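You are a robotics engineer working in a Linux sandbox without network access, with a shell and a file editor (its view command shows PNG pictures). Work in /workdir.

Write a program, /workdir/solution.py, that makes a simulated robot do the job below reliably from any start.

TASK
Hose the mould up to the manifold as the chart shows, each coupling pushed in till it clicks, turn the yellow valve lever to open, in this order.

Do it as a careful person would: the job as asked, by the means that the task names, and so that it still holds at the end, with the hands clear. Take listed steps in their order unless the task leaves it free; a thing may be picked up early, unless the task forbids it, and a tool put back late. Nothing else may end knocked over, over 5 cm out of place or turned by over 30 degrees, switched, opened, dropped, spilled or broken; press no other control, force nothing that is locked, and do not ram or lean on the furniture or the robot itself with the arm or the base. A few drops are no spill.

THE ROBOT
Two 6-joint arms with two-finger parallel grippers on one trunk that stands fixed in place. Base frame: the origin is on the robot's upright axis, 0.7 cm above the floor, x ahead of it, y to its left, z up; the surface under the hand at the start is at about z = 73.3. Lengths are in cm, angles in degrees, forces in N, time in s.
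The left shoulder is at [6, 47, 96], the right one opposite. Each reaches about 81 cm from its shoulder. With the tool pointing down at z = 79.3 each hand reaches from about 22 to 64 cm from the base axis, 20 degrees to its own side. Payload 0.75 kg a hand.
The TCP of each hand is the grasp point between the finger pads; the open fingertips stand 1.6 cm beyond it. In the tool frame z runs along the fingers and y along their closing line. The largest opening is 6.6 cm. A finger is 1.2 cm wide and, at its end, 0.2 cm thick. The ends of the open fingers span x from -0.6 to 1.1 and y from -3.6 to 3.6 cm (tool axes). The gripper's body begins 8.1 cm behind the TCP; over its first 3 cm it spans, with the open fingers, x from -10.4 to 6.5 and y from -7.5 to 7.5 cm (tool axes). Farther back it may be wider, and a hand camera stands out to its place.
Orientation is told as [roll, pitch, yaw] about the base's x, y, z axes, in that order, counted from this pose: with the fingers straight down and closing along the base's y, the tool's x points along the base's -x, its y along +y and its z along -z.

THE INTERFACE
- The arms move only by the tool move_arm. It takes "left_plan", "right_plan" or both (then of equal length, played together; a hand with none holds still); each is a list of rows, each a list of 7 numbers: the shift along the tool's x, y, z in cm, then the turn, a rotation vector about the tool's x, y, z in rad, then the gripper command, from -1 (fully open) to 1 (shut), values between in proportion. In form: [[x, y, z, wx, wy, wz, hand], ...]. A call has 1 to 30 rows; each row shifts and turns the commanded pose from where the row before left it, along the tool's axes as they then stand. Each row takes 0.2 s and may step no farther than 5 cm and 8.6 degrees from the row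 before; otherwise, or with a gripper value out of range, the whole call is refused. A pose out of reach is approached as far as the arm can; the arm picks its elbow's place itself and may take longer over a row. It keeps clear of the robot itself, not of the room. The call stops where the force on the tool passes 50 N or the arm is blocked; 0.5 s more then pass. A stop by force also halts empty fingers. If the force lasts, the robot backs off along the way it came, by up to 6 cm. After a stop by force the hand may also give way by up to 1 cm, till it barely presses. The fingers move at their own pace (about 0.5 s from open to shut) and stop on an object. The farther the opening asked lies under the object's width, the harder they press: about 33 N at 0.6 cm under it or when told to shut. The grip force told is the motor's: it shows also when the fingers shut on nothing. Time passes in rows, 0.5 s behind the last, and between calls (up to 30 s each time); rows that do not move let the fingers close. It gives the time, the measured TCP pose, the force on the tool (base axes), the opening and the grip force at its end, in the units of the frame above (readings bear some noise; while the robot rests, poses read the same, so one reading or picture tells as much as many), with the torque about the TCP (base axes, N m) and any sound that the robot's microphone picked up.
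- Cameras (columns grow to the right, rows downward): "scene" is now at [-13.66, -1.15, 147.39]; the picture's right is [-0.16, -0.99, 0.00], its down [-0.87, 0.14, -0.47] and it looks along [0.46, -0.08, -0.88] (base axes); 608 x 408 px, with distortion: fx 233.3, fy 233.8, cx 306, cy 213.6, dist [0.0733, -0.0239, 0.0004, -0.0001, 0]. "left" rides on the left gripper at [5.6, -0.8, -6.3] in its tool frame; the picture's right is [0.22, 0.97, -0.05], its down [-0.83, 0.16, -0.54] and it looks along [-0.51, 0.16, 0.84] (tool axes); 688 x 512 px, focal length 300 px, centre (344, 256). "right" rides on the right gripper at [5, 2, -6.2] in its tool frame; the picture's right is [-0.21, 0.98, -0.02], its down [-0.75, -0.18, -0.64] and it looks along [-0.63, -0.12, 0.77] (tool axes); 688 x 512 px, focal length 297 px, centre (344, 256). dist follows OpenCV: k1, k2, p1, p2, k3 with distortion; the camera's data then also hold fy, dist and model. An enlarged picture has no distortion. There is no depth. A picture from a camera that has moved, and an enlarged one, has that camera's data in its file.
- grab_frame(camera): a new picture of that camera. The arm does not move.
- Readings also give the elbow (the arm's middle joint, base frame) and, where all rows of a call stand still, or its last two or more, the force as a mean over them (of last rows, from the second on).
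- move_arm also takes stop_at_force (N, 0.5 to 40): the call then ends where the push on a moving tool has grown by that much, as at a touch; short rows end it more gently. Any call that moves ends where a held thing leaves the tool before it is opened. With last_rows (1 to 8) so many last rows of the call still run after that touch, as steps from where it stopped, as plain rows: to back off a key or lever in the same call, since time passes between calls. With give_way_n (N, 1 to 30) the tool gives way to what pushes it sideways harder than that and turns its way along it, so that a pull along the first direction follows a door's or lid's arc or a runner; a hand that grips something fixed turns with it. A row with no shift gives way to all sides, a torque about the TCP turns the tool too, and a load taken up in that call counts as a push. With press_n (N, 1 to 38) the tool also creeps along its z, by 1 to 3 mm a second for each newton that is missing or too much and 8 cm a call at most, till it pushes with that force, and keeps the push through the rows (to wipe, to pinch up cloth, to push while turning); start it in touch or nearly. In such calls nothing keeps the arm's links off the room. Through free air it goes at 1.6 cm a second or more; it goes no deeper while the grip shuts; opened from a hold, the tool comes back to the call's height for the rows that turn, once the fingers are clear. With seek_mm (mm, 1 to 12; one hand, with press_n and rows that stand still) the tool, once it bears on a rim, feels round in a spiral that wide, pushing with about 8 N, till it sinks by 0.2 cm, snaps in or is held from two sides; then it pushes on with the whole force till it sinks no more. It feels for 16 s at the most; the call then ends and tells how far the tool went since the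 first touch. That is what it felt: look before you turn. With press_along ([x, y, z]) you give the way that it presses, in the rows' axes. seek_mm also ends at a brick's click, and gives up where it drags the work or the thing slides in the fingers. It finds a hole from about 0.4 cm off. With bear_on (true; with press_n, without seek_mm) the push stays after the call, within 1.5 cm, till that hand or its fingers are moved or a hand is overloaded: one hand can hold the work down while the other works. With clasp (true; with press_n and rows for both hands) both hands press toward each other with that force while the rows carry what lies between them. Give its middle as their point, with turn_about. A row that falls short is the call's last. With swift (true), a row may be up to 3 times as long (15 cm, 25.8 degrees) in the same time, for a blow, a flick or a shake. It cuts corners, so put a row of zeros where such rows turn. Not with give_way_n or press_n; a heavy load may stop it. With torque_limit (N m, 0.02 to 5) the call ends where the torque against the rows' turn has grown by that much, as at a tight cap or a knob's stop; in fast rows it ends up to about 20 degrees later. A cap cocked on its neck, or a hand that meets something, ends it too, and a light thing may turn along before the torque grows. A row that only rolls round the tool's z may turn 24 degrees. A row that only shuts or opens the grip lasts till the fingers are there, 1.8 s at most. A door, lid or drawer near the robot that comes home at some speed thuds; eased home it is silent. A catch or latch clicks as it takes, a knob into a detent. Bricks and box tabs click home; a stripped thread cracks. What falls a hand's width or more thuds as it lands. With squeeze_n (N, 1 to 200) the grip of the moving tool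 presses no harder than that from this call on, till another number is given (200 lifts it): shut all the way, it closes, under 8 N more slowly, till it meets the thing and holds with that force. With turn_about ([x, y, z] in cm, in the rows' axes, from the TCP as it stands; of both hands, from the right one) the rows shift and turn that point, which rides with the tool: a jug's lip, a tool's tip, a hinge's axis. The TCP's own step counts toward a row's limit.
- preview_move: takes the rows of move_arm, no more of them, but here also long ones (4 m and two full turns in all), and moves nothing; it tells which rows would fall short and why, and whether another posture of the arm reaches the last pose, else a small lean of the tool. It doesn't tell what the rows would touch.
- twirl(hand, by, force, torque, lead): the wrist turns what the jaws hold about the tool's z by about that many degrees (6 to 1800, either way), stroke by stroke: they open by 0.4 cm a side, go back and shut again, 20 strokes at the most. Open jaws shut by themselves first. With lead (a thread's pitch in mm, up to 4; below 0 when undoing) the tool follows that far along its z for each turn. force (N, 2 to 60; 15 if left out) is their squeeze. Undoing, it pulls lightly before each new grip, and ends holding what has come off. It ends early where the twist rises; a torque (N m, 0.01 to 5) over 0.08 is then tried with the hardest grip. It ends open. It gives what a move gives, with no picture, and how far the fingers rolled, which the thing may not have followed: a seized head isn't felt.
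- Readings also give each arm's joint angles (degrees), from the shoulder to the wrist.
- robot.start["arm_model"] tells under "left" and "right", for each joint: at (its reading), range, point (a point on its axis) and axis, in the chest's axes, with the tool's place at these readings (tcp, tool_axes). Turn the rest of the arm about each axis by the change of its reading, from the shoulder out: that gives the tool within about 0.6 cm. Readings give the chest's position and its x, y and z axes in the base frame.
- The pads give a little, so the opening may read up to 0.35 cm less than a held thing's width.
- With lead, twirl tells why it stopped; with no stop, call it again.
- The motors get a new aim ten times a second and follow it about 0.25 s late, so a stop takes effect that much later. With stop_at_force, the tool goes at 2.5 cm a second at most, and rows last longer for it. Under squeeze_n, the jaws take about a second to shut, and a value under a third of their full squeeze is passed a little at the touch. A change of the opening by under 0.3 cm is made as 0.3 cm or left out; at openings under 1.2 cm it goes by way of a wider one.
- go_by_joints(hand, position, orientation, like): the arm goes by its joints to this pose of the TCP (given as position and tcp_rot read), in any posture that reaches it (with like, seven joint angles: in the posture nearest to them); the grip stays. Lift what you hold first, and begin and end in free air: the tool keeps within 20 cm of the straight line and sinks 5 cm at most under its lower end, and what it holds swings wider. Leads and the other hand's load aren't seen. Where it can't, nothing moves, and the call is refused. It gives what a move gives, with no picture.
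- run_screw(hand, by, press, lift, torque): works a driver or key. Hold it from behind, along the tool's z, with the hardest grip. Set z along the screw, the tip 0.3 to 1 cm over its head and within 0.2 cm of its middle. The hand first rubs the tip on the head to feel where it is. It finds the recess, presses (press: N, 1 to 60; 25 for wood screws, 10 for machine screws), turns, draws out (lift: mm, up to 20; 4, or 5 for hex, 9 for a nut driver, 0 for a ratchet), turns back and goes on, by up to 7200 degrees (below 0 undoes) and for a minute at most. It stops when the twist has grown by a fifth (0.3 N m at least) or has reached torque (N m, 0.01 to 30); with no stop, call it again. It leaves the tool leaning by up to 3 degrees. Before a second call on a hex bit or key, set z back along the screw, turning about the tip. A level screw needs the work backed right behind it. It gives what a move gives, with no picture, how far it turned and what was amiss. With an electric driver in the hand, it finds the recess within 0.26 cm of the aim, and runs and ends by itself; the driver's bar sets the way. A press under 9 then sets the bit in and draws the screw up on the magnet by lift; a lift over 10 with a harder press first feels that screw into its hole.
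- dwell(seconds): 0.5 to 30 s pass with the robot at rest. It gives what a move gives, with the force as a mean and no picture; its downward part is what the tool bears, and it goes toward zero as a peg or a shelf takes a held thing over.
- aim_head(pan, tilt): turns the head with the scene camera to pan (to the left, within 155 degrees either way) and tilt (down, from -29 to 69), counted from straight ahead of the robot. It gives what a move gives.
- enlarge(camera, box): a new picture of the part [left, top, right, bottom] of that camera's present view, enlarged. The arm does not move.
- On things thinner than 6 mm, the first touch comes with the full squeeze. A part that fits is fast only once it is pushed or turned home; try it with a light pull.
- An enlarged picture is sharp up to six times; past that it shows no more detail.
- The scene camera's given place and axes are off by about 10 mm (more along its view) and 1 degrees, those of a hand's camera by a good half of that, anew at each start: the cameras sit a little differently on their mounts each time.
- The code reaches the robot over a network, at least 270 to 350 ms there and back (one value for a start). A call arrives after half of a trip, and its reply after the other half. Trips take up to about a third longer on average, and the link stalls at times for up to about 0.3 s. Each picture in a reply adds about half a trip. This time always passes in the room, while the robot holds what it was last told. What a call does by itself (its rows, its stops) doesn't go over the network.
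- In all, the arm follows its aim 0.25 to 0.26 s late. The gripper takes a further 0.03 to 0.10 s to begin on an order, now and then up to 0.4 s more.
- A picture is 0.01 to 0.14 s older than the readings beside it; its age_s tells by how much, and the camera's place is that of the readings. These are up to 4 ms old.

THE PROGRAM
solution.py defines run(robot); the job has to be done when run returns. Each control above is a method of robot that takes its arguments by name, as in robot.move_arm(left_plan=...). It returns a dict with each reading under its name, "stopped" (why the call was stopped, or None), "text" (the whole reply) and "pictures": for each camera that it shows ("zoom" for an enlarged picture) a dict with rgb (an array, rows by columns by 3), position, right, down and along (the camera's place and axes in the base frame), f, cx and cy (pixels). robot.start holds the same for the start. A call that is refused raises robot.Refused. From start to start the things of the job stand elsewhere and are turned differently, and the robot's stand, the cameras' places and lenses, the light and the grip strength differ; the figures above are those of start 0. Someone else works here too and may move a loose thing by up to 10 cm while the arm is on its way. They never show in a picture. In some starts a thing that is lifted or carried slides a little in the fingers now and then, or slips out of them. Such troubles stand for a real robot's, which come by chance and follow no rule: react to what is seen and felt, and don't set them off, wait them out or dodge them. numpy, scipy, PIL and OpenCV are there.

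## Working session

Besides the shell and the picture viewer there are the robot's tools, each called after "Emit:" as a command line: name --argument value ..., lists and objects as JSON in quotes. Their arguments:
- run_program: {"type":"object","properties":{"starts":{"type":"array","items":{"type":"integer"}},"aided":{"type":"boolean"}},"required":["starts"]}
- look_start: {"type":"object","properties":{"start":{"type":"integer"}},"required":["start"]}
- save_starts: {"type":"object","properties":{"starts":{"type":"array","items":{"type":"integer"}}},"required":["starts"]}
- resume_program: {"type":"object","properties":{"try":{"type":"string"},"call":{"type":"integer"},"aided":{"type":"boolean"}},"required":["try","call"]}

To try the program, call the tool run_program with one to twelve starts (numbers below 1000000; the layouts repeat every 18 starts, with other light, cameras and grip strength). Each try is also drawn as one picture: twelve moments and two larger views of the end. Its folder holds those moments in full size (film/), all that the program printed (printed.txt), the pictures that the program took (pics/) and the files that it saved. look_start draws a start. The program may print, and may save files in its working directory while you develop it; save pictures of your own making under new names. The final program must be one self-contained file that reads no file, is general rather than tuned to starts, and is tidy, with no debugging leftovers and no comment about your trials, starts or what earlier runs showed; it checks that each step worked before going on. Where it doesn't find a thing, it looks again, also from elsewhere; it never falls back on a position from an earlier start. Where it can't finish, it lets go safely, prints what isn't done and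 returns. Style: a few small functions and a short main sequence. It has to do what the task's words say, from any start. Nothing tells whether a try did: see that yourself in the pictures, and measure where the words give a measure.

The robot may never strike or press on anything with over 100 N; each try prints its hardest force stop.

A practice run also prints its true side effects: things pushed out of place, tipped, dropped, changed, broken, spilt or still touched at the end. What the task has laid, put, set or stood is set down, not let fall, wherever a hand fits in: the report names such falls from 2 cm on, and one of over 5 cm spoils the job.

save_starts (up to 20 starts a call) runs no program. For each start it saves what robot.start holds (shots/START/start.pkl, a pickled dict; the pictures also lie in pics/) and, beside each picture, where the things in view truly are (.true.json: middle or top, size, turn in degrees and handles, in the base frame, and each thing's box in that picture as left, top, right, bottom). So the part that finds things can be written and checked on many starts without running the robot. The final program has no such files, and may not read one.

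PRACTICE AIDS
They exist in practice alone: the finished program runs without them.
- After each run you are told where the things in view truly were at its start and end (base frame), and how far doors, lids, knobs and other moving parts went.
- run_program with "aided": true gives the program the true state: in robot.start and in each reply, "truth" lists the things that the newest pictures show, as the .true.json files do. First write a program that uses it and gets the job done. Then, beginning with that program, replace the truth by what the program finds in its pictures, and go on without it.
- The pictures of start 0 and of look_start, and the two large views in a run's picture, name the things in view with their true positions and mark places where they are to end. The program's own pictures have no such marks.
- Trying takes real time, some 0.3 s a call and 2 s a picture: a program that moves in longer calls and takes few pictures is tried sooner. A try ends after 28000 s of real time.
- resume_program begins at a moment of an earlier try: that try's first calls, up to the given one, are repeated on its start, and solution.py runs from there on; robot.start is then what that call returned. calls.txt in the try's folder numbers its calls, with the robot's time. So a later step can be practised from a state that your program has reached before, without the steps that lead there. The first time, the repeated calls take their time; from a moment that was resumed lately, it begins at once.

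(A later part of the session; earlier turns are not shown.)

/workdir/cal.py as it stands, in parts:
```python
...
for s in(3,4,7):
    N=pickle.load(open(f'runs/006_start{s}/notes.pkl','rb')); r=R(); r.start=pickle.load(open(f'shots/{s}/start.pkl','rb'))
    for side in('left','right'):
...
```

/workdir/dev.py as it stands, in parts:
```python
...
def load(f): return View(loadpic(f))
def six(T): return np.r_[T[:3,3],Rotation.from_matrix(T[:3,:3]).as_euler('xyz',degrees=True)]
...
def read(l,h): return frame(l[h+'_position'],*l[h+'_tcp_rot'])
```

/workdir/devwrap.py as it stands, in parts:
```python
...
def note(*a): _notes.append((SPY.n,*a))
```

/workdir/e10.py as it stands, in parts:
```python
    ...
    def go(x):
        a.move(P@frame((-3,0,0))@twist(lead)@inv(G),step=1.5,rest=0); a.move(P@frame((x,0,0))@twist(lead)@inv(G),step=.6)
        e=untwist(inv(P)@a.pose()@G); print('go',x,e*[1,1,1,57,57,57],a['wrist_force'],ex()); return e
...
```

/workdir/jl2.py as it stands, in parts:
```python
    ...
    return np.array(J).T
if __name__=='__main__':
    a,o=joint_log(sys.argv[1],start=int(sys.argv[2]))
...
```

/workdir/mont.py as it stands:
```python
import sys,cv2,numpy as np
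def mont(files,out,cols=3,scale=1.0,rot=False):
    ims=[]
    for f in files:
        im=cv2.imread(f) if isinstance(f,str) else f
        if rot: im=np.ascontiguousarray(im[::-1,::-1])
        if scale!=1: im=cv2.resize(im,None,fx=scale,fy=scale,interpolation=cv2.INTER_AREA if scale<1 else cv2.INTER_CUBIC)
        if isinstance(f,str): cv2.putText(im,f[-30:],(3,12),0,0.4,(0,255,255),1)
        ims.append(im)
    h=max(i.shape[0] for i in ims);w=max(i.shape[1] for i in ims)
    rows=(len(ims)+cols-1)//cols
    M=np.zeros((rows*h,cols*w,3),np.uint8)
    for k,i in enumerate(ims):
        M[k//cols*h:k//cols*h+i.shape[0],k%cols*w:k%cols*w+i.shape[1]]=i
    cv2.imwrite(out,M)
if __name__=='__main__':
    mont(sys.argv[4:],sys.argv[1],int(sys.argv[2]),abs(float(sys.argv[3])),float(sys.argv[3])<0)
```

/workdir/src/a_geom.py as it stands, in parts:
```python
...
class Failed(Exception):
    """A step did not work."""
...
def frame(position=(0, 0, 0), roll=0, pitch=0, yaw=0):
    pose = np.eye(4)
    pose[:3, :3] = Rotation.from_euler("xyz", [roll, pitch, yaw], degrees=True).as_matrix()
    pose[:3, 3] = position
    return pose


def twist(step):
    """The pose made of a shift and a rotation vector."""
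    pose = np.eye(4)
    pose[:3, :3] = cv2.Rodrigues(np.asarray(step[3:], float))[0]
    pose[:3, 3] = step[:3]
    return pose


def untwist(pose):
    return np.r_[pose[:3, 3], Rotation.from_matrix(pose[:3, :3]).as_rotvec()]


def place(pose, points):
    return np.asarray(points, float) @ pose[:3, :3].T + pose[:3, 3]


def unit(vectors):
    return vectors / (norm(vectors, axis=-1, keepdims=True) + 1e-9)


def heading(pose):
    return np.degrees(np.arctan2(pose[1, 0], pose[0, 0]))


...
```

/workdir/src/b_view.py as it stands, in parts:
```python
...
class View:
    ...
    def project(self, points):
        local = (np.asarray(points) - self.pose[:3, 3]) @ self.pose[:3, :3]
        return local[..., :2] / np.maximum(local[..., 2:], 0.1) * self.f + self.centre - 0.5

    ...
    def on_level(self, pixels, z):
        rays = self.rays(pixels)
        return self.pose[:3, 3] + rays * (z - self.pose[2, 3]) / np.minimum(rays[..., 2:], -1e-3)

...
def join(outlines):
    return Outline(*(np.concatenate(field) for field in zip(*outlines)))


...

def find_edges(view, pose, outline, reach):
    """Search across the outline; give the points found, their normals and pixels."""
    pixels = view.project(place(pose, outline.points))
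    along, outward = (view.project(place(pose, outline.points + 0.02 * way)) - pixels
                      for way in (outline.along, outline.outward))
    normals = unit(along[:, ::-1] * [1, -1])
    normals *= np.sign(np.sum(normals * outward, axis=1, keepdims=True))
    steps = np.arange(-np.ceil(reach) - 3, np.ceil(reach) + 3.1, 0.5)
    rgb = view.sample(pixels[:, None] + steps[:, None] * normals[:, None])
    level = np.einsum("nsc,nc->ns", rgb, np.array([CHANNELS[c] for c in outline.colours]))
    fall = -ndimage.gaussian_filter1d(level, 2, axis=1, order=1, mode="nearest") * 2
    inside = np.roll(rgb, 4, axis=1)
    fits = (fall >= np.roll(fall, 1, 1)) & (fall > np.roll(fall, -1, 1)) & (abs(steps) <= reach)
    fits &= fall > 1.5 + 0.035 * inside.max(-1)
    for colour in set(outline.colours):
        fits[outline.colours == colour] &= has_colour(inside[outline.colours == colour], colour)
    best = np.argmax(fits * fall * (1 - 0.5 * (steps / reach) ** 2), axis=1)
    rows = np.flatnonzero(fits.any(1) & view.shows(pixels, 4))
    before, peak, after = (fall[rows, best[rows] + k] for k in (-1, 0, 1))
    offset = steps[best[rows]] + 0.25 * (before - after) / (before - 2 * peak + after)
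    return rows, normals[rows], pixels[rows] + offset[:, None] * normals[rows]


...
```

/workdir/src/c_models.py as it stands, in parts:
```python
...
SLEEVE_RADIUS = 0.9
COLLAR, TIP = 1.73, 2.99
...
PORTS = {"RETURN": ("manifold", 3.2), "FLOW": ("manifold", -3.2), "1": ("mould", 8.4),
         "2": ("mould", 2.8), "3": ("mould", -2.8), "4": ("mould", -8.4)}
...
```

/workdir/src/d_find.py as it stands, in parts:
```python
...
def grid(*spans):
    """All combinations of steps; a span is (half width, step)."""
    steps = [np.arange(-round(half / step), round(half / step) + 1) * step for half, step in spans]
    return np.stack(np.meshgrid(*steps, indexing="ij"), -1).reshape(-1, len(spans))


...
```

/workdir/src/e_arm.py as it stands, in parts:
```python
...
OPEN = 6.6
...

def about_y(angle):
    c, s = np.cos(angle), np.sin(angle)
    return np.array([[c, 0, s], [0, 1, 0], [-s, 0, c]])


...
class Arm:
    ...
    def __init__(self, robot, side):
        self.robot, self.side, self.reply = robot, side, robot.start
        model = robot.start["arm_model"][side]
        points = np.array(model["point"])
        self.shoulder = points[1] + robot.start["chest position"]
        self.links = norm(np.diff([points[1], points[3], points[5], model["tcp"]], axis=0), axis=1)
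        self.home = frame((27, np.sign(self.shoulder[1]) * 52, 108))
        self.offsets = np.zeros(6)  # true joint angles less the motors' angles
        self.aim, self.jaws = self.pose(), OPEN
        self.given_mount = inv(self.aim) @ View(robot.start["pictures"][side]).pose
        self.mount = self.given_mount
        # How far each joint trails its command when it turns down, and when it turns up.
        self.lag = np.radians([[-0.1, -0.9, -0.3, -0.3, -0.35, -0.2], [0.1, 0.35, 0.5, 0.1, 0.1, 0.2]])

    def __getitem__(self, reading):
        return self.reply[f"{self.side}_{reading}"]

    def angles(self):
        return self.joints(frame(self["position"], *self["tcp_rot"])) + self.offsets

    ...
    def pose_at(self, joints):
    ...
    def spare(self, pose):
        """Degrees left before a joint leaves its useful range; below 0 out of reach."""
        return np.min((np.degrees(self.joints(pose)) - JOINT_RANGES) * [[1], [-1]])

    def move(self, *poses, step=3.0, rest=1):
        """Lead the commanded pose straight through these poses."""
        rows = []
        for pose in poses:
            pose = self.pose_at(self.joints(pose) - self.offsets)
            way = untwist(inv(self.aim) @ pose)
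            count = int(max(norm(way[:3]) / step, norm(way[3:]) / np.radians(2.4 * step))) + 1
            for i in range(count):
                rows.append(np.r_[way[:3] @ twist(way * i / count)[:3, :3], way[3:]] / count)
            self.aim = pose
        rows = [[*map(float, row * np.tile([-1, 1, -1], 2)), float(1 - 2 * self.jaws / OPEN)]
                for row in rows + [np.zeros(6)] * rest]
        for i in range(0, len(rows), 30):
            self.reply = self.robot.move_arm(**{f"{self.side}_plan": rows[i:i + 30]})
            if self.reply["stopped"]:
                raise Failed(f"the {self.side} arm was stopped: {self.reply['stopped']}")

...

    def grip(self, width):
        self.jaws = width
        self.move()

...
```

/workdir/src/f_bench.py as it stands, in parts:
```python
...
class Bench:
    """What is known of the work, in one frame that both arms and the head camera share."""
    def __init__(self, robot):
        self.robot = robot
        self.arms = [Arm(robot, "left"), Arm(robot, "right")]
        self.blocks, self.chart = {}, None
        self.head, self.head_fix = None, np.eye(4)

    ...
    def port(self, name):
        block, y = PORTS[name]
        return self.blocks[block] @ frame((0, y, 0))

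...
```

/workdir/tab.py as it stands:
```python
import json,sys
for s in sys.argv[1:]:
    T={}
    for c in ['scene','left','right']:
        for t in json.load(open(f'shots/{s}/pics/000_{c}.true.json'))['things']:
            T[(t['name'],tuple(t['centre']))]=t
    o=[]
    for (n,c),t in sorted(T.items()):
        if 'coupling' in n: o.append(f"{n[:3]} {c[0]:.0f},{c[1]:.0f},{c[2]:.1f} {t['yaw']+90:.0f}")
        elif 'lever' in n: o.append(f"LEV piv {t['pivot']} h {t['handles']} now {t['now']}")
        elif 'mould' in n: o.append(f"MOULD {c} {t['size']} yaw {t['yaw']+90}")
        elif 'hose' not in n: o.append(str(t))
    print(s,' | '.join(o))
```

View /workdir/runs/012_start3/film.png

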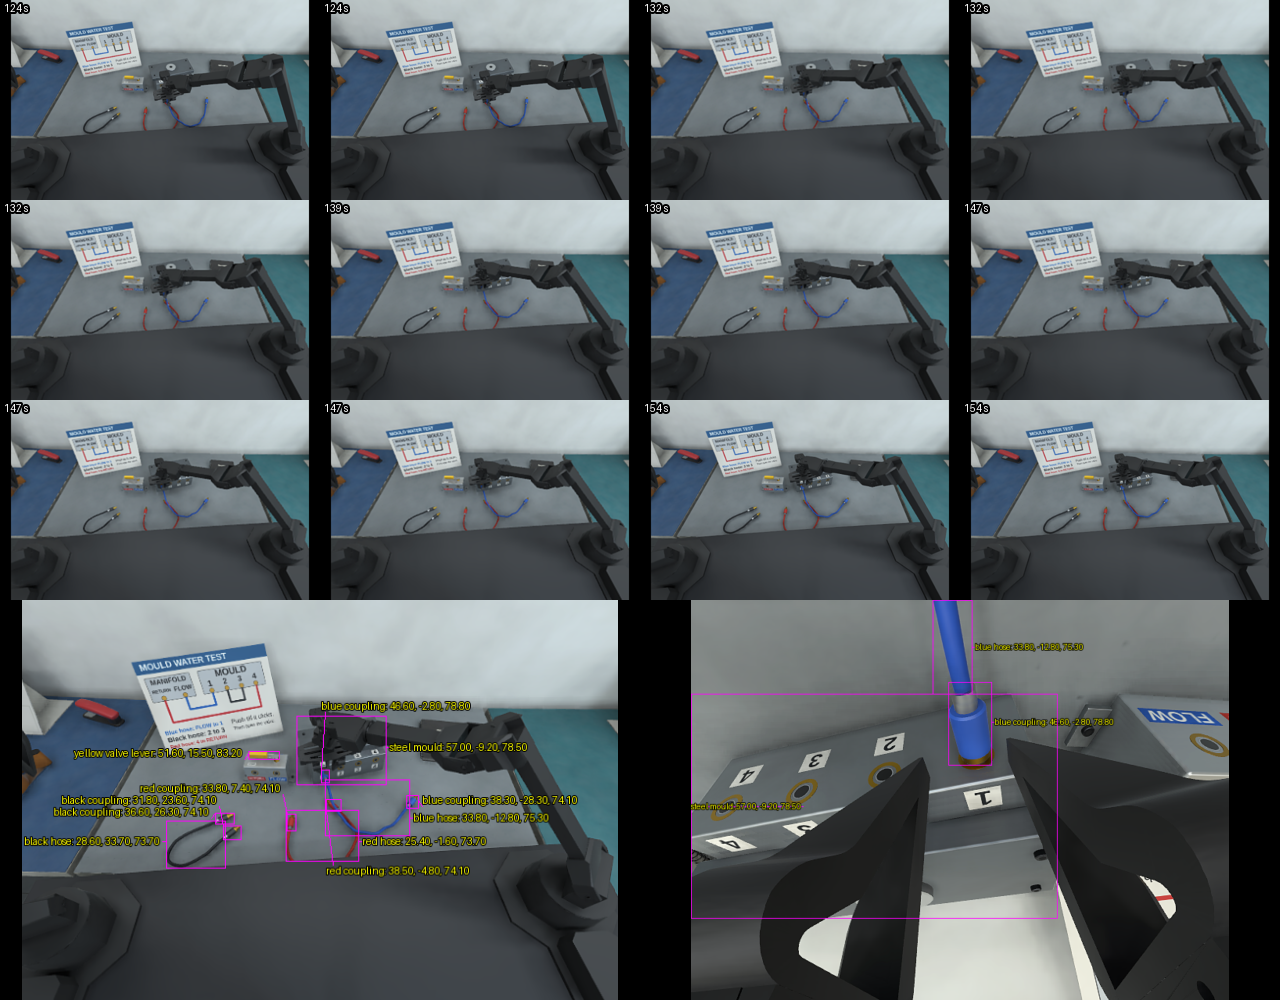

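View /workdir/tmp/lay.png

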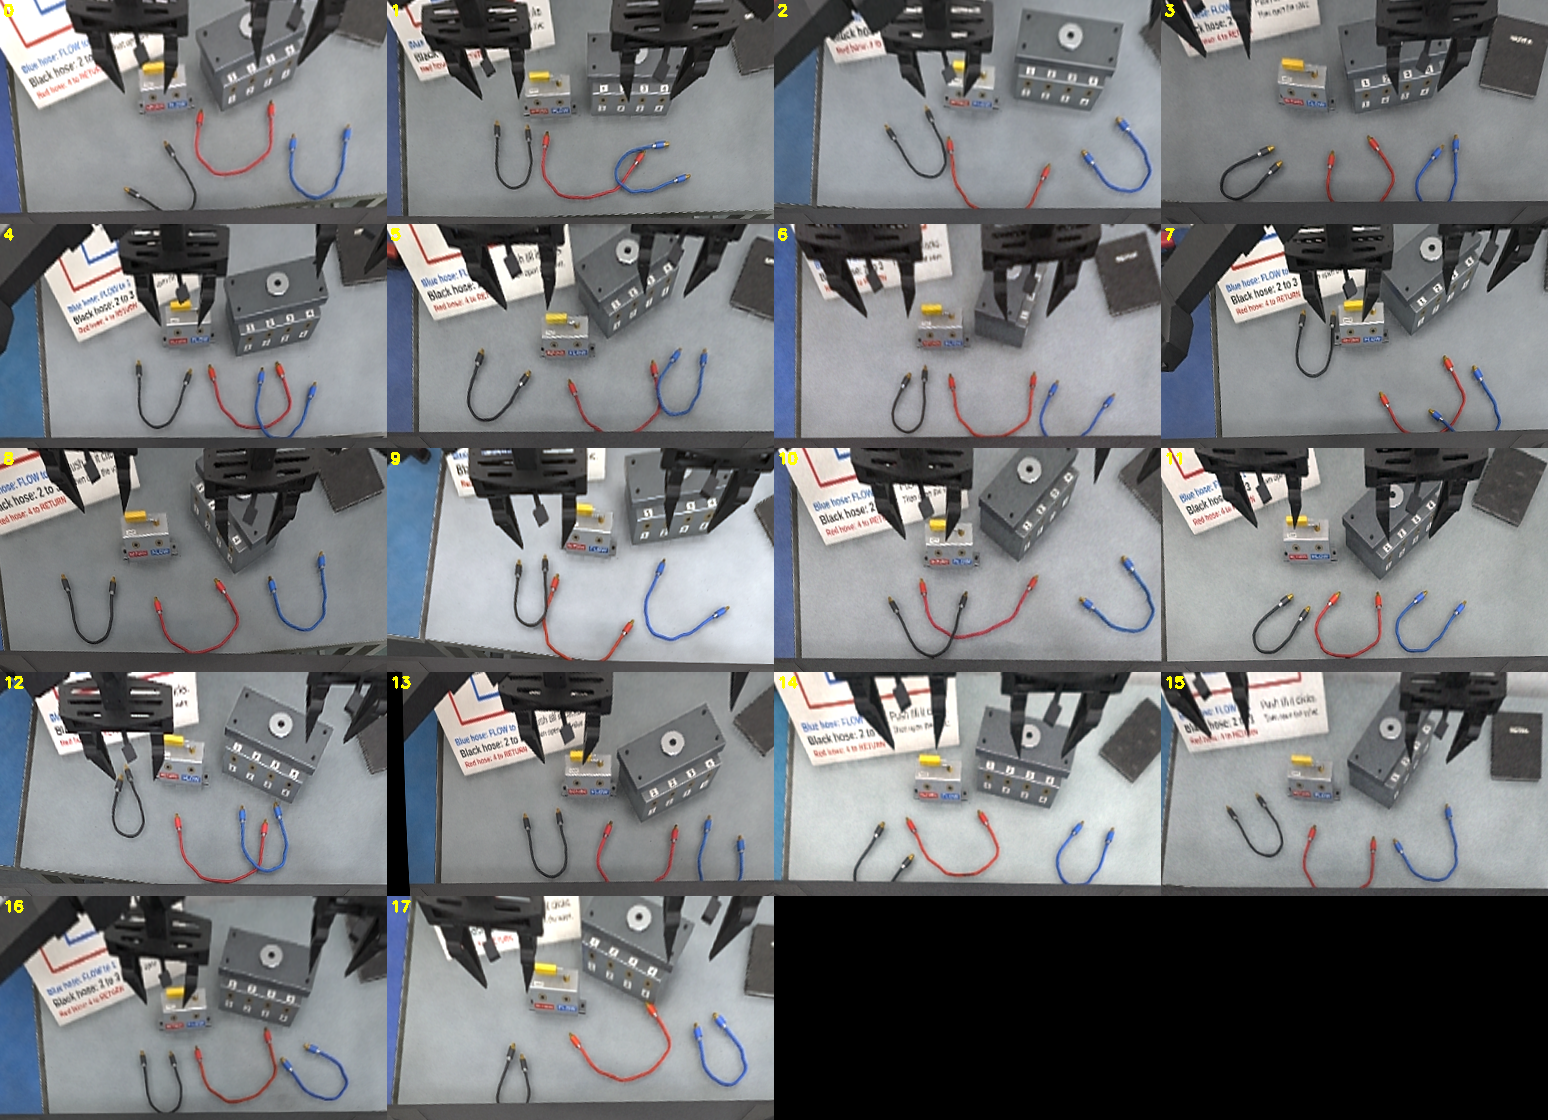

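```bash
cd /workdir && python - <<'EOF'
from dev import *
N=[n for n in pickle.load(open('runs/007_start3/notes.pkl','rb')) if n[1]=='shape']
def box(x,y,z): return np.array(list(product(x,y,z)))
ims=[]
for n,f in zip(N,('061','063')):
    v=load(f'runs/007_start3/pics/{f}_zoom.png'); v.pose=n[3]; s=2.4
    im=cv2.resize(np.clip((v.rgb[...,::-1]/255)**.6*255,0,255).astype(np.uint8),None,fx=s,fy=s,interpolation=cv2.INTER_CUBIC)
    def poly(P,c): cv2.polylines(im,[((v.project(place(n[2],P))+.5)*s).astype(np.int32)],True,c,1,cv2.LINE_AA)
    def rect(x,y,z,c): poly([(x[0],y[0],z),(x[1],y[0],z),(x[1],y[1],z),(x[0],y[1],z)],c)
    for sg in(-1,1):
        for z in(-1.4,1.6,4.6,7):
            rect((-.93-.2*(z+1.37),.05+.35*(z+1.37)),(3.3*sg,sg*(3.5+min(.43*(z+1.37),2.6))),z,(0,255,0))
    rect((-3.5,3.5),(-7.5,7.5),8.1,(0,0,255)); rect((-3.5,3.5),(-7.5,7.5),10,(0,128,255)); rect((4,10.4),(-2.2,2.2),11,(255,0,0)); rect((-6.5,-4),(0,2),6.4,(255,0,255))
    ims.append(im[100:900,(400 if f=='061' else 300):][:,:720])
cv2.imwrite('tmp/m.png',np.hstack(ims))
EOF
```

```text
(no output)
```

View /workdir/tmp/m.png

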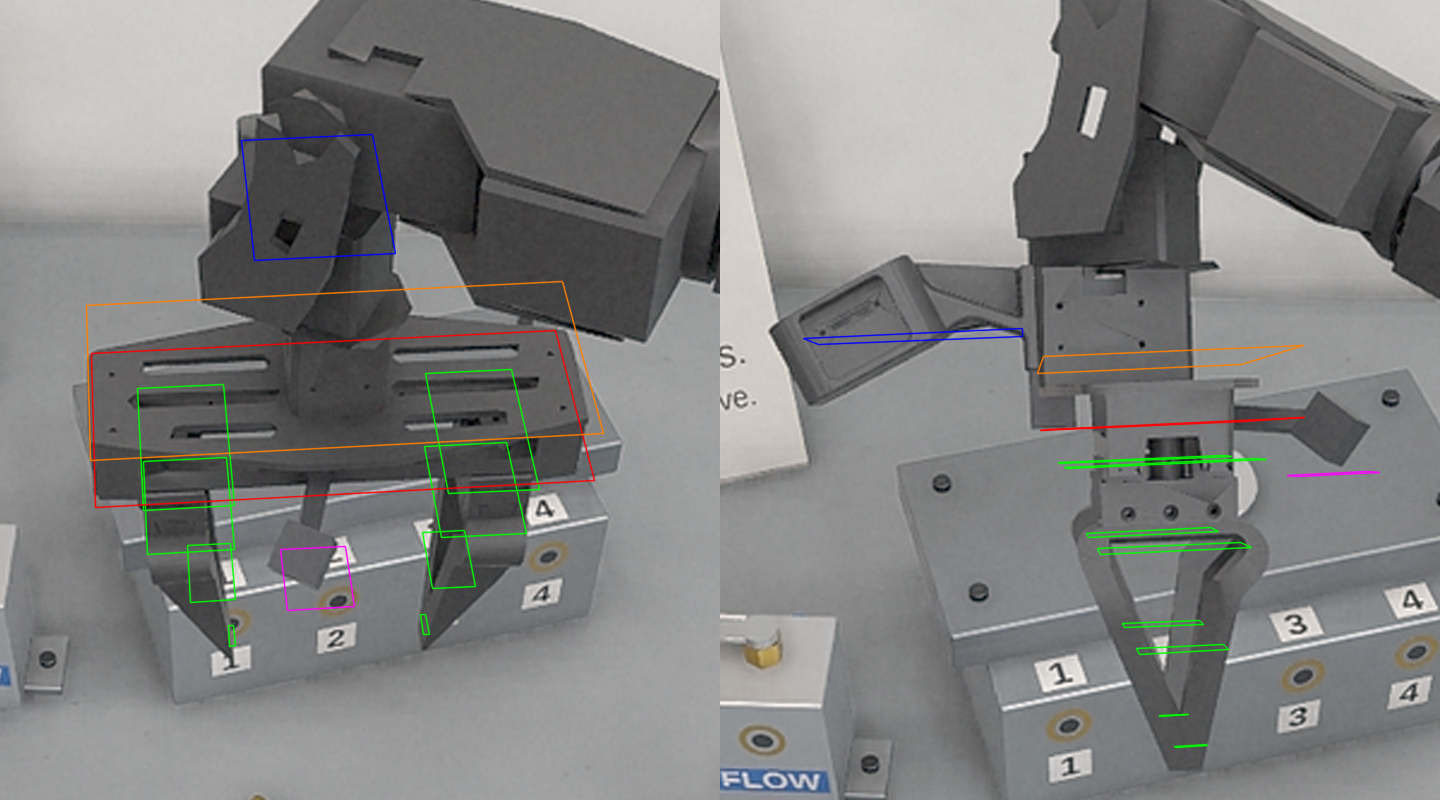

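```bash
cd /workdir && python - <<'EOF'
from dev import *
N=pickle.load(open('runs/007_start3/notes.pkl','rb')); cam=[n for n in N if n[1]=='shape'][0][3]
v=load('runs/007_start3/pics/011_zoom.png'); v.pose=cam
m=(v.rgb.min(-1)>175).astype(np.uint8)
cv2.imwrite('tmp/m.png',cv2.resize(np.clip(v.rgb[:260,:380,::-1],0,255).astype(np.uint8),None,fx=3,fy=3,interpolation=cv2.INTER_CUBIC))
print([six(x) for x in [n for n in N if n[1]=='calib'][0][-2:]])
EOF
```

```text
[array([47.86, 14.54, 79.08,  0.  ,  0.  , -6.15]), array([ 49.08, -10.72,  79.15,   0.  ,   0.  ,  11.61])]
```

View /workdir/tmp/m.png

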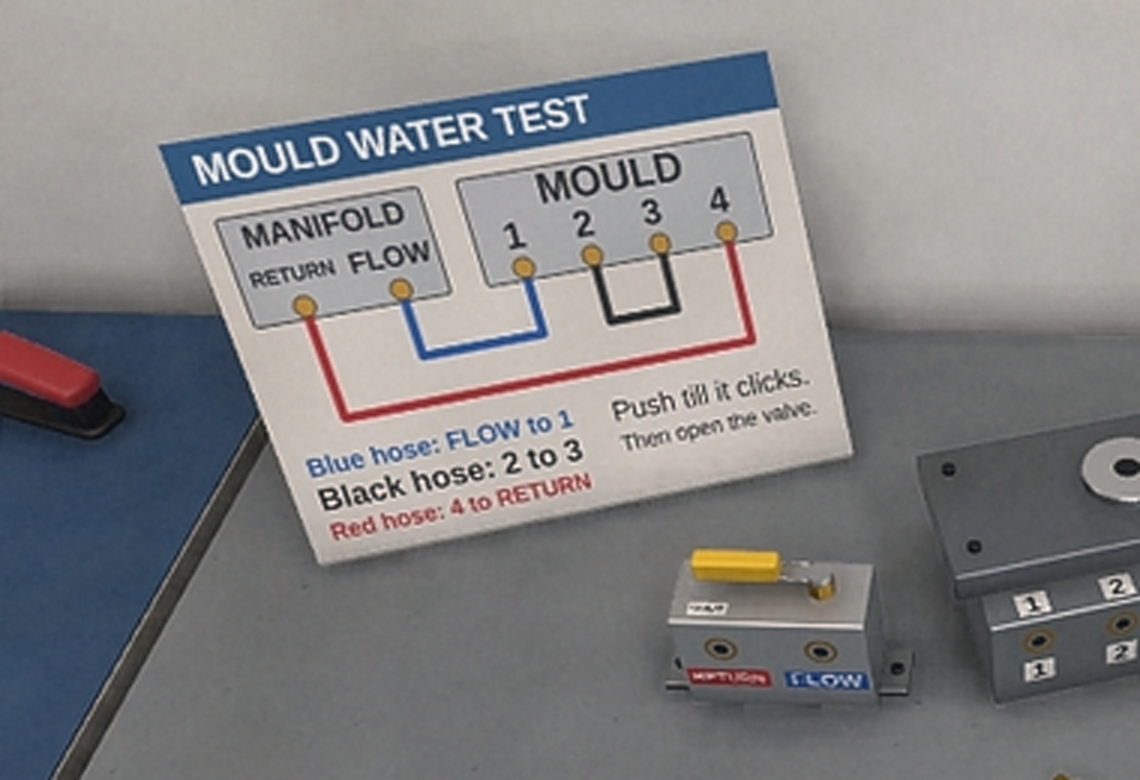

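```bash
cd /workdir && python - <<'EOF'
from dev import *
N=pickle.load(open('runs/007_start3/notes.pkl','rb')); cam=[n for n in N if n[1]=='shape'][0][3]
v=load('runs/007_start3/pics/011_zoom.png'); v.pose=cam; top=73.6
px=lambda p:(np.array(p)+.5)/3-.5
B=v.on_level(px([(322,564),(852,455)]),top); print(B,norm(B[0]-B[1]))
for h in np.arange(18,34,2.):
    T=v.on_level(px([(159,146),(766,50)]),top+h); print(h,T.ravel(),norm(T[0]-T[1]),(T-B)@unit(B[0]-B[1]),norm(T[0]-B[0]))
n=np.cross(unit(B[0]-B[1]),(0,0,1))
for h in np.arange(12,20,1.):
    T=v.on_level(px([(305,306),(727,231)]),top+h); print(h,norm(T[0]-T[1]),(T-B)@n,(T.mean(0)-B.mean(0))@unit(B[0]-B[1]))
EOF
python tab.py | cut -c1-250 | head -20
```

```text
[[63.55 48.65 73.6 ]
 [72.61 10.56 73.6 ]] 39.152663716191746
18.0 [89.13 59.14 91.6  99.98 15.7  91.6 ] 44.773547825798644 [ 4.28 -1.34] 32.99253525694256
20.0 [85.41 56.98 93.6  95.86 15.12 93.6 ] 43.146562011774726 [ 3.05 -0.94] 30.781157182555468
22.0 [81.69 54.83 95.6  91.75 14.55 95.6 ] 41.51957619775083 [ 1.81 -0.55] 29.178731186849905
24.0 [77.97 52.68 97.6  87.63 13.97 97.6 ] 39.89259038372693 [ 0.58 -0.16] 28.288929481554838
26.0 [74.25 50.53 99.6  83.52 13.4  99.6 ] 38.26560456970303 [-0.65  0.24] 28.179339419351024
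28.0 [ 70.53  48.37 101.6   79.41  12.83 101.6 ] 36.638618755679126 [-1.88  0.63] 28.858850815135927
30.0 [ 66.81  46.22 103.6   75.29  12.25 103.6 ] 35.011632941655215 [-3.12  1.03] 30.274375831554746
32.0 [ 63.09  44.07 105.6   71.18  11.68 105.6 ] 33.384647127631325 [-4.35  1.42] 32.3293806771929
12.0 30.382299061937815 [13.46 13.63] 0.8038981475938748
13.0 29.884543930711192 [11.83 12.  ] 0.6257339615451043
14.0 29.386788799484556 [10.2  10.36] 0.4475697754963265
15.0 28.88903366825792 [8.57 8.73] 0.26940558944754905
16.0 28.39127853703129 [6.94 7.1 ] 0.09124140339877487
17.0 27.893523405804658 [5.31 5.47] -0.08692278265000254
18.0 27.395768274578028 [3.68 3.84] -0.26508696869877685
19.0 26.898013143351392 [2.05 2.2 ] -0.4432511547475544
```

```bash
cd /workdir && python - <<'EOF'
import json,glob
for s in range(20):
    d={}
    for f in glob.glob(f'shots/{s}/pics/*.true.json'):
        t=json.load(open(f)); t=t if isinstance(t,list) else t.get('things',t)
        for x in t: d[x['name']]=x
    print(s,{k[:9]:v.get('size') for k,v in d.items() if k in('red coupling','steel mould','yellow valve lever')})
print(d['yellow valve lever'])
EOF
grep -h "^46 calib\|calib" runs/*/notes.txt | cut -c1-120
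```

```text
0 {'red coupl': [1.8, 1.8, 5.2], 'yellow va': None, 'steel mou': [26.0, 15.0, 10.6]}
1 {'red coupl': [1.8, 1.8, 5.2], 'yellow va': None}
2 {'red coupl': [1.8, 1.8, 5.2], 'yellow va': None, 'steel mou': [26.0, 15.0, 10.6]}
3 {'red coupl': [1.8, 1.8, 5.2], 'yellow va': None, 'steel mou': [26.0, 15.0, 10.6]}
4 {'red coupl': [1.8, 1.8, 5.2], 'yellow va': None}
5 {'red coupl': [1.8, 1.8, 5.2], 'yellow va': None, 'steel mou': [26.0, 15.0, 10.6]}
6 {'red coupl': [1.8, 1.8, 5.2], 'yellow va': None}
7 {'red coupl': [1.8, 1.8, 5.2], 'yellow va': None}
8 {'red coupl': [1.8, 1.8, 5.2], 'yellow va': None, 'steel mou': [26.0, 15.0, 10.6]}
9 {'red coupl': [1.8, 1.8, 5.2], 'yellow va': None, 'steel mou': [26.0, 15.0, 10.6]}
10 {'red coupl': [1.8, 1.8, 5.2], 'yellow va': None, 'steel mou': [26.0, 15.0, 10.6]}
11 {'red coupl': [1.8, 1.8, 5.2], 'yellow va': None, 'steel mou': [26.0, 15.0, 10.6]}
12 {'red coupl': [1.8, 1.8, 5.2], 'yellow va': None, 'steel mou': [26.0, 15.0, 10.6]}
13 {'red coupl': [1.8, 1.8, 5.2], 'yellow va': None, 'steel mou': [26.0, 15.0, 10.6]}
14 {'red coupl': [1.8, 1.8, 5.2], 'yellow va': None, 'steel mou': [26.0, 15.0, 10.6]}
15 {'red coupl': [1.8, 1.8, 5.2], 'yellow va': None, 'steel mou': [26.0, 15.0, 10.6]}
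16 {'red coupl': [1.8, 1.8, 5.2], 'yellow va': None, 'steel mou': [26.0, 15.0, 10.6]}
17 {'red coupl': [1.8, 1.8, 5.2], 'yellow va': None, 'steel mou': [26.0, 15.0, 10.6]}
18 {'red coupl': [1.8, 1.8, 5.2], 'yellow va': None}
19 {'red coupl': [1.8, 1.8, 5.2], 'yellow va': None, 'steel mou': [26.0, 15.0, 10.6]}
{'name': 'yellow valve lever', 'centre': [55.3, 10.6, 83.2], 'handles': [[55.3, 11.5, 83.3]], 'moves': 'turns', 'axis': [0.0, 0.0, -1.0], 'pivot': [55.5, 6.2, 82.5], 'now': 0.0, 'shut_open': [0.0, 90.0], 'box': [223, 267, 298, 291]}
46 calib 16 [0.06 0.06 0.03 0.18 0.13 0.22] [ 1.38 -0.16 -0.18 -3.19  2.14  2.48] [ 0.81  0.05 -0.28 -1.76  1.32 -0.85] 
```

```bash
cd /workdir && python - <<'EOF'
s=open('src/e_arm.py').read()
a=s.index('        # How far each joint trails'); b=s.index('    def __getitem__')
s=s[:a]+'''        self.lead = np.zeros(6)  # how far the command has to run ahead of the hand
        self.sounds = []

'''+s[b:]
a=s.index('    def move(self'); b=s.index('    def grip(self')
s=s[:a]+'''    def path(self, start, goal, count):
        """Poses along the straight line, turned as the joints would turn them."""
        poses = [self.pose_at(joints)
                 for joints in np.linspace(self.joints(start), self.joints(goal), count + 1)]
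        for pose, position in zip(poses, np.linspace(start[:3, 3], goal[:3, 3], count + 1)):
            pose[:3, 3] = position
        return poses

    def move(self, *poses, step=3.0, rest=1):
        """Lead the commanded pose through these poses, by so many cm a row."""
        rows = []
        for pose in poses:
            pose = self.pose_at(self.joints(pose) - self.offsets)
            sizes = norm(steps(self.path(self.aim, pose, 8)).reshape(-1, 2, 3), axis=2) * [8, 190]
            rows += list(steps(self.path(self.aim, pose, int(sizes.max() / step) + 1)))
            self.aim = pose
        rows = [[*map(float, row * np.tile([-1, 1, -1], 2)), float(1 - 2 * self.jaws / OPEN)]
                for row in rows + [np.zeros(6)] * rest]
        for i in range(0, len(rows), 30):
            self.reply = self.robot.move_arm(**{f"{self.side}_plan": rows[i:i + 30]})
            if self.reply.get("heard"):
                self.sounds.append(self.reply["heard"])
                note('heard', self.reply["heard"])  #DEV
            if self.reply["stopped"]:
                self.aim = self.pose_at(self.angles() - self.offsets)
                raise Failed(self.reply["stopped"])

    def ease(self, pose, learn=0.0):
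        """Glide to a near pose, and learn that share of the miss. Gives the miss.

        The joints stick and jump in small moves, but trail an even move always alike.
        """
        self.move(pose @ twist(self.lead), step=0.6)
        miss = untwist(inv(pose) @ self.pose())
        self.lead = self.lead - learn * miss
        return miss

    def press(self, pose, point, force):
        """Command the joints so far past `pose` that the hand exerts that force at `point`."""
        joints = self.joints(pose @ twist(self.lead))
        local = place(inv(self.pose_at(joints)), point)
        levers = [(place(self.pose_at(joints + d), local) - point) * 1e4 for d in 1e-4 * np.eye(6)]
        self.move(self.pose_at(joints + levers @ force / STIFFNESS), step=0.6)

'''+s[b:]
s=s.replace('''

def about_y''','''STIFFNESS = np.array([7000, 30000, 30000, 7500, 15000, 1000])  # of the joints, N cm a radian


def about_y''',1).replace('168]])\nSTIFF','168]])\nSTIFF')
open('src/e_arm.py','w').write(s)
s=open('src/a_geom.py').read()
s=s.replace('''def place(''','''def steps(poses):
    return np.array([untwist(inv(before) @ after) for before, after in zip(poses, poses[1:])])


def place(''')
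open('src/a_geom.py','w').write(s)
s=open('src/b_view.py').read()
a=s.index('def find_edges'); s=s[:a]+s[a:].replace('steps','across')
open('src/b_view.py','w').write(s)
s=open('src/d_find.py').read()
s=s.replace('    steps = [np.arange','    ticks = [np.arange').replace('np.meshgrid(*steps','np.meshgrid(*ticks')
open('src/d_find.py','w').write(s)
s=open('src/f_bench.py').read()
s=s.replace('self.blocks, self.chart = {}, None','self.blocks, self.chart, self.plugged = {}, None, set()')
open('src/f_bench.py','w').write(s)
EOF
sed -n 1,12p src/e_arm.py
cat > src/g_plan.py <<'EOF'


# ---------------------------------------------------------------- room and reach

GRIP = (-0.4, 0, -0.85)  # where the sleeve lies between the fingers
STRADDLE = 3.3  # the opening that passes over a sleeve
RUN_UP = 3.0
# Each block as boxes between two corners: body and top plate; body and valve.
SOLIDS = {"mould": [((0, -11.5, -6), (14, 11.5, 2.1)), ((2.8, -13, -6), (15, 13, 4.7))],
          "manifold": [((0, -6.3, -6), (9, 6.3, 2.4)), ((1.6, -4.5, 0), (3.8, 4.5, 5.2))]}


def hand_points(width):
    """Points on the fingers at that opening, and on the hand's rail, bracket and camera."""
    points = [(x, y, 8.1) for x in (-2.8, 2.8) for y in (2, 5, 7.5)]
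    points += [(10.4, 2.2, 9.6), (-6.5, 2.5, 6.3)]
    for up in np.linspace(0, 7, 8):
        points += product((-0.95 - 0.2 * up, 0.05 + 0.35 * up),
                          (width / 2, width / 2 + 0.2 + min(0.43 * up, 2.6)), [up - 1.4])
    return np.concatenate([points, np.multiply(points, (1, -1, 1))])


def clearance(bench, points):
    """The least distance of these points from the blocks and the plugged couplings."""
    solids = [(bench.blocks[name], *box, 0) for name in SOLIDS for box in SOLIDS[name]]
    solids += [(bench.port(name), (-6, 0, 0), (0, 0, 0), SLEEVE_RADIUS) for name in bench.plugged]
    least = np.inf
    for pose, low, high, rounding in solids:
        local = place(inv(pose), points)
        least = min(least, norm(local - np.clip(local, low, high), axis=-1).min() - rounding)
    return least


def comfort(bench, arm, pose):
    """Up to 1 where the hand has room and reach to spare, below 0 where it can't go."""
    room = clearance(bench, place(pose, hand_points(STRADDLE)))
    return min(arm.spare(pose) / 25, 2.5 * (room - 0.2), 1)


def best_roll(bench, arm, grip, name):
    """The comfort of plugging with this grip, and the sideways lean that gives it."""
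    def worst(roll):
        return min(comfort(bench, arm, bench.port(name) @ frame((-back, 0, 0), roll) @ inv(grip))
                   for back in (COLLAR, TIP + RUN_UP)) * (1 - abs(roll) / 100)

    return max((worst(roll), roll) for roll in range(-36, 37, 6))


def direct_way(bench, end, name):
    """The comfort, arm and grip with which one hand best takes this end to that port."""
    ways = [(-1, None, None)]
    for arm, tilt in product(bench.arms, (10, 16, 22, 28)):
        grip = frame(GRIP, pitch=tilt)
        ease = comfort(bench, arm, end @ inv(grip))
        if ease > 0:
            ease = min(2 * ease, best_roll(bench, arm, grip, name)[0])
            ways.append((ease * (1 - abs(tilt - 16) / 50), arm, grip))
    return max(ways, key=lambda way: way[0])
EOF
cat > t2.py <<'EOF'
from dev import *
import time
def truth(s):
    d=[]
    for f in glob.glob(f'shots/{s}/pics/*.true.json'):
        t=json.load(open(f)); d+=t if isinstance(t,list) else t.get('things',t)
    u={}
    for x in d: u[(x['name'],tuple(x['centre']))]=x
    return list(u.values())
MOULD={1:(52,-15,0),4:(49,-26,8),6:(57,-18,72),7:(62,-24,39)}
def mk(s):
    class R: start=pickle.load(open(f'shots/{s}/start.pkl','rb'))
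    b=Bench(R); T=truth(s); lv=[t for t in T if 'lever' in t['name']][0]; d=np.subtract(lv['handles'][0],lv['pivot'])
    b.blocks['manifold']=frame(lv['pivot'],yaw=np.degrees(np.arctan2(d[1],d[0]))-90)@frame((-2.7,3.2,-3.8)); z=b.blocks['manifold'][2,3]
    m=[t for t in T if 'mould' in t['name']]
    b.blocks['mould']=frame((*m[0]['centre'][:2],z),yaw=m[0]['yaw']+90)@frame((-7.5,0,0)) if m else frame((*MOULD[s][:2],z),yaw=MOULD[s][2])
    ends={c:[frame(t['centre'],yaw=t['yaw']+90)@frame((-.4,0,0)) for t in T if t['name']==c+' coupling'] for c in('red','blue','black')}
    return b,ends
if __name__=='__main__':
  for s in range(18):
    b,E=mk(s); out=[]
    for n in PORTS:
        b.plugged=set(PORTS)-{n}
        o=[max((*best_roll(b,a,frame(GRIP,pitch=t),n),t) for t in(10,16,22,28)) for a in b.arms]
        out.append(n[0]+':'+'/'.join(f'{e:.1f},{r},{t}' if e>0 else '-' for e,r,t in o))
    b.plugged=set()
    print(s,round(heading(b.blocks['mould'])),*out,'|',*[c[:3]+':'+','.join(''.join(a.side[0] for a in b.arms if max(comfort(b,a,e@inv(frame(GRIP,pitch=t))) for t in(10,16,22,28))>0) or '-' for e in E[c]) for c in E])
EOF
time python t2.py
```

```text
# ---------------------------------------------------------------- the arms

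OPEN = 6.6
JOINT_RANGES = np.array([[-120, -40, 18, -80, 20, -168], [120, 78.5, 140, 80, 120, 168]])
STIFFNESS = np.array([7000, 30000, 30000, 7500, 15000, 1000])  # of the joints, N cm a radian


def about_y(angle):
    c, s = np.cos(angle), np.sin(angle)
    return np.array([[c, 0, s], [0, 1, 0], [-s, 0, c]])


0 24 R:0.9,0,22/- F:0.7,-6,28/0.2,24,22 1:-/0.8,0,16 2:-/0.8,-6,16 3:-/0.8,0,10 4:-/0.8,0,10 | red:lr,r blu:r,r bla:l,lr
1 0 R:0.9,0,22/- F:0.7,-6,28/0.2,30,22 1:0.2,-30,22/0.7,0,28 2:-/0.9,0,16 3:-/1.0,0,10 4:-/0.9,-6,10 | red:l,r blu:r,r bla:l,l
2 -9 R:0.7,-6,28/0.5,18,28 F:0.4,-18,28/0.7,6,28 1:-/1.0,0,16 2:-/1.0,0,10 3:-/0.9,-6,10 4:-/0.9,-12,10 | red:lr,r blu:-,r bla:l,l
3 11 R:0.9,6,10/- F:0.9,0,10/0.1,36,28 1:0.5,-18,28/0.8,0,28 2:0.2,-30,16/0.9,0,16 3:-/1.0,0,10 4:-/0.9,-6,10 | red:l,r blu:r,r bla:l,-
4 8 R:0.8,-6,28/0.4,18,28 F:0.5,-18,28/0.6,6,28 1:-/0.9,-6,10 2:-/0.9,-12,10 3:-/0.8,-12,10 4:-/0.8,-18,10 | red:r,r blu:r,r bla:l,lr
5 35 R:1.0,0,16/0.4,24,22 F:0.9,-6,22/0.7,12,28 1:-/0.8,0,16 2:-/0.8,0,16 3:-/0.8,0,16 4:-/0.8,0,16 | red:lr,r blu:r,r bla:l,l
6 72 R:1.0,0,16/0.0,30,28 F:0.8,0,28/0.4,24,22 1:-/1.0,0,10 2:-/0.9,0,16 3:-/0.8,-6,22 4:-/0.6,-12,28 | red:lr,r blu:r,r bla:l,l
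7 39 R:0.6,-12,22/0.5,12,28 F:0.4,-18,28/0.8,6,22 1:-/0.8,6,16 2:-/0.8,0,16 3:-/0.7,6,22 4:-/0.6,-6,22 | red:r,r blu:-,- bla:l,-
8 -55 R:1.0,0,16/- F:0.8,0,28/0.2,24,28 1:-/- 2:-/0.2,30,10 3:-/0.5,24,10 4:-/0.8,18,10 | red:lr,r blu:r,r bla:l,l
9 10 R:0.6,-6,28/0.4,24,28 F:0.4,-18,28/0.6,12,28 1:-/0.9,0,16 2:-/1.0,0,10 3:-/1.0,0,10 4:-/1.0,0,10 | red:l,lr blu:r,r bla:l,l
10 50 R:0.9,0,28/0.3,24,28 F:0.6,-12,28/0.6,12,28 1:-/1.0,0,10 2:-/0.9,-6,10 3:-/0.8,-6,16 4:-/0.7,0,28 | red:l,r blu:r,r bla:l,lr
11 43 R:1.0,0,16/- F:0.8,0,28/0.2,30,22 1:-/0.9,0,10 2:-/1.0,0,10 3:-/0.9,0,10 4:-/0.8,0,16 | red:l,r blu:r,r bla:l,l
12 -25 R:0.8,0,28/0.3,24,28 F:0.6,-12,28/0.6,12,28 1:-/0.8,12,16 2:-/1.0,0,28 3:-/1.0,0,22 4:-/0.9,-6,28 | red:lr,r blu:r,r bla:l,l
13 27 R:0.7,-6,28/0.5,12,28 F:0.5,-18,28/0.8,6,22 1:-/0.8,-18,10 2:-/0.6,-18,10 3:-/0.6,18,10 4:-/0.8,18,10 | red:lr,r blu:r,- bla:l,l
14 -13 R:1.0,0,16/0.2,30,28 F:0.8,0,28/0.5,18,22 1:0.3,-18,28/0.8,6,28 2:-/1.0,0,28 3:-/1.0,0,10 4:-/0.9,-6,10 | red:l,r blu:r,- bla:l,l
15 58 R:1.0,0,10/- F:0.9,0,16/0.1,36,22 1:-/0.9,0,10 2:-/0.9,0,16 3:-/0.8,0,22 4:-/0.6,0,28 | red:l,lr blu:r,r bla:l,l
16 -15 R:0.9,0,28/0.4,18,28 F:0.7,-12,28/0.7,6,28 1:-/0.8,6,28 2:-/1.0,0,28 3:-/1.0,0,10 4:-/0.9,-6,16 | red:lr,r blu:r,r bla:l,lr
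17 -28 R:1.0,0,10/0.1,36,16 F:0.9,0,22/0.4,24,16 1:-/- 2:-/0.5,24,28 3:-/0.8,12,22 4:-/1.0,0,28 | red:lr,r blu:r,r bla:l,l
real	0m9.469s
user	0m8.556s
sys	0m0.311s
```

```bash
cd /workdir && python - <<'EOF'
from t2 import *
b,E=mk(0); print(b.robot.start['arm_model']['right']['range'])
for s,c in((2,'blue'),(3,'black'),(7,'blue'),(7,'black'),(13,'blue'),(14,'blue')):
    b,E=mk(s); a=b.arms[c=='blue']
    for e in E[c]:
        H=e@inv(frame(GRIP,pitch=16)); print(s,c,six(e),np.degrees(a.joints(H)).round(),round(clearance(b,place(H,hand_points(3.3))),2))
for s in(8,17):
    b,E=mk(s); print(s,[six(x) for x in b.blocks.values()])
    for n,pl in(('1','34'),('2','134')):
        b.plugged=set(pl)|{'FLOW','RETURN'}
        print(n,[[(t,*np.round(best_roll(b,a,frame(GRIP,pitch=t),n),2).tolist()) for t in(4,10,16,22,28,34)] for a in b.arms])
EOF
```

```text
[[-175.0, 175.0], [-104.0, 70.0], [0.0, 0.0], [2.0, 178.0], [-175.0, 175.0], [-105.0, 126.0], [-175.0, 175.0]]
2 blue [ 35.48 -35.25  75.4    0.     0.    38.  ] [ 19.  28. 128.  31.  10. -49.] 9.85
2 blue [ 45.   -45.37  75.4    0.     0.    42.  ] [ -3.  37. 109.  28.  25. -69.] 4.96
3 black [ 36.43  26.66  74.1    0.     0.   -65.  ] [-29.  36. 116. -32.  18.  66.] 9.94
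3 black [ 31.53  23.9   74.1    0.     0.   -48.  ] [-41.  33. 122. -13.   9.  19.] 12.68
7 blue [ 26.73 -23.59  74.5    0.     0.    47.  ] [ 49.  30. 129.  -5.   5.   7.] 20.76
7 blue [ 38.85 -36.19  74.4    0.     0.    28.  ] [ 16.  33. 122.  19.  10. -30.] 18.97
7 black [ 56.81  16.68  74.4    0.     0.   -12.  ] [-33.  65.  53.   8.  47. -25.] 4.76
7 black [56.2   7.34 74.4   0.    0.   -6.  ] [-41.  81.  21.  10.  65. -38.] 0.0
13 blue [ 38.21 -36.32  74.7    0.     0.   -11.  ] [ 23.  32. 122. -36.  15.  69.] 5.99
13 blue [ 32.2  -46.03  74.7    0.     0.     4.  ] [   2.   25.  140.  129.    1. -131.] 13.91
14 blue [ 38.49 -34.45  74.7    0.     0.   -39.  ] [ 29.  35. 115. -34.  28.  98.] 3.84
14 blue [ 36.32 -44.48  74.7    0.     0.   -18.  ] [  9.  29. 130. -47.  10.  73.] 12.17
8 [array([49.96, 11.58, 78.8 ,  0.  ,  0.  ,  6.34]), array([ 55.5 ,  -6.86,  78.8 ,   0.  ,   0.  , -55.  ])]
1 [[(4, -0.46, 36.0), (10, -0.46, 36.0), (16, -0.46, 36.0), (22, -0.46, 36.0), (28, -0.46, 36.0), (34, -0.35, 30.0)], [(4, -0.46, 36.0), (10, -0.46, 36.0), (16, -0.46, 36.0), (22, -0.46, 36.0), (28, -0.46, 36.0), (34, -0.46, -36.0)]]
2 [[(4, -0.46, 36.0), (10, -0.46, 36.0), (16, -0.5, 30.0), (22, -0.5, 30.0), (28, -0.5, 30.0), (34, -0.1, 24.0)], [(4, -0.14, 24.0), (10, 0.18, 30.0), (16, 0.1, 30.0), (22, -0.02, 30.0), (28, -0.3, 30.0), (34, -0.5, 30.0)]]
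17 [array([47.67,  7.88, 79.9 ,  0.  ,  0.  , -6.34]), array([ 54.68,  -9.58,  79.9 ,   0.  ,   0.  , -28.  ])]
1 [[(4, -0.46, 36.0), (10, -0.46, 36.0), (16, -0.46, 36.0), (22, -0.46, 36.0), (28, -0.32, -36.0), (34, -0.32, -36.0)], [(4, -0.32, 36.0), (10, -0.32, 36.0), (16, -0.32, 36.0), (22, -0.32, 36.0), (28, -0.32, 36.0), (34, -0.32, 36.0)]]
2 [[(4, -0.46, 36.0), (10, -0.46, 36.0), (16, -0.5, 30.0), (22, -0.5, 30.0), (28, -0.35, -30.0), (34, -0.38, -24.0)], [(4, 0.19, 12.0), (10, 0.52, 24.0), (16, 0.49, 24.0), (22, 0.49, 18.0), (28, 0.52, 24.0), (34, 0.47, 18.0)]]
```

```bash
cd /workdir && ls -d runs/*start8; ls runs/*start8/pics | grep png | tr '\n' ' '; python mont.py tmp/m.png 2 -1 shots/8/pics/000_left.png shots/8/pics/000_right.png shots/17/pics/000_left.png shots/17/pics/000_right.png
```

```text
runs/005_start8
000_left.png 000_right.png 000_scene.png 005_scene.png 006_zoom.png 007_zoom.png 008_zoom.png 
```

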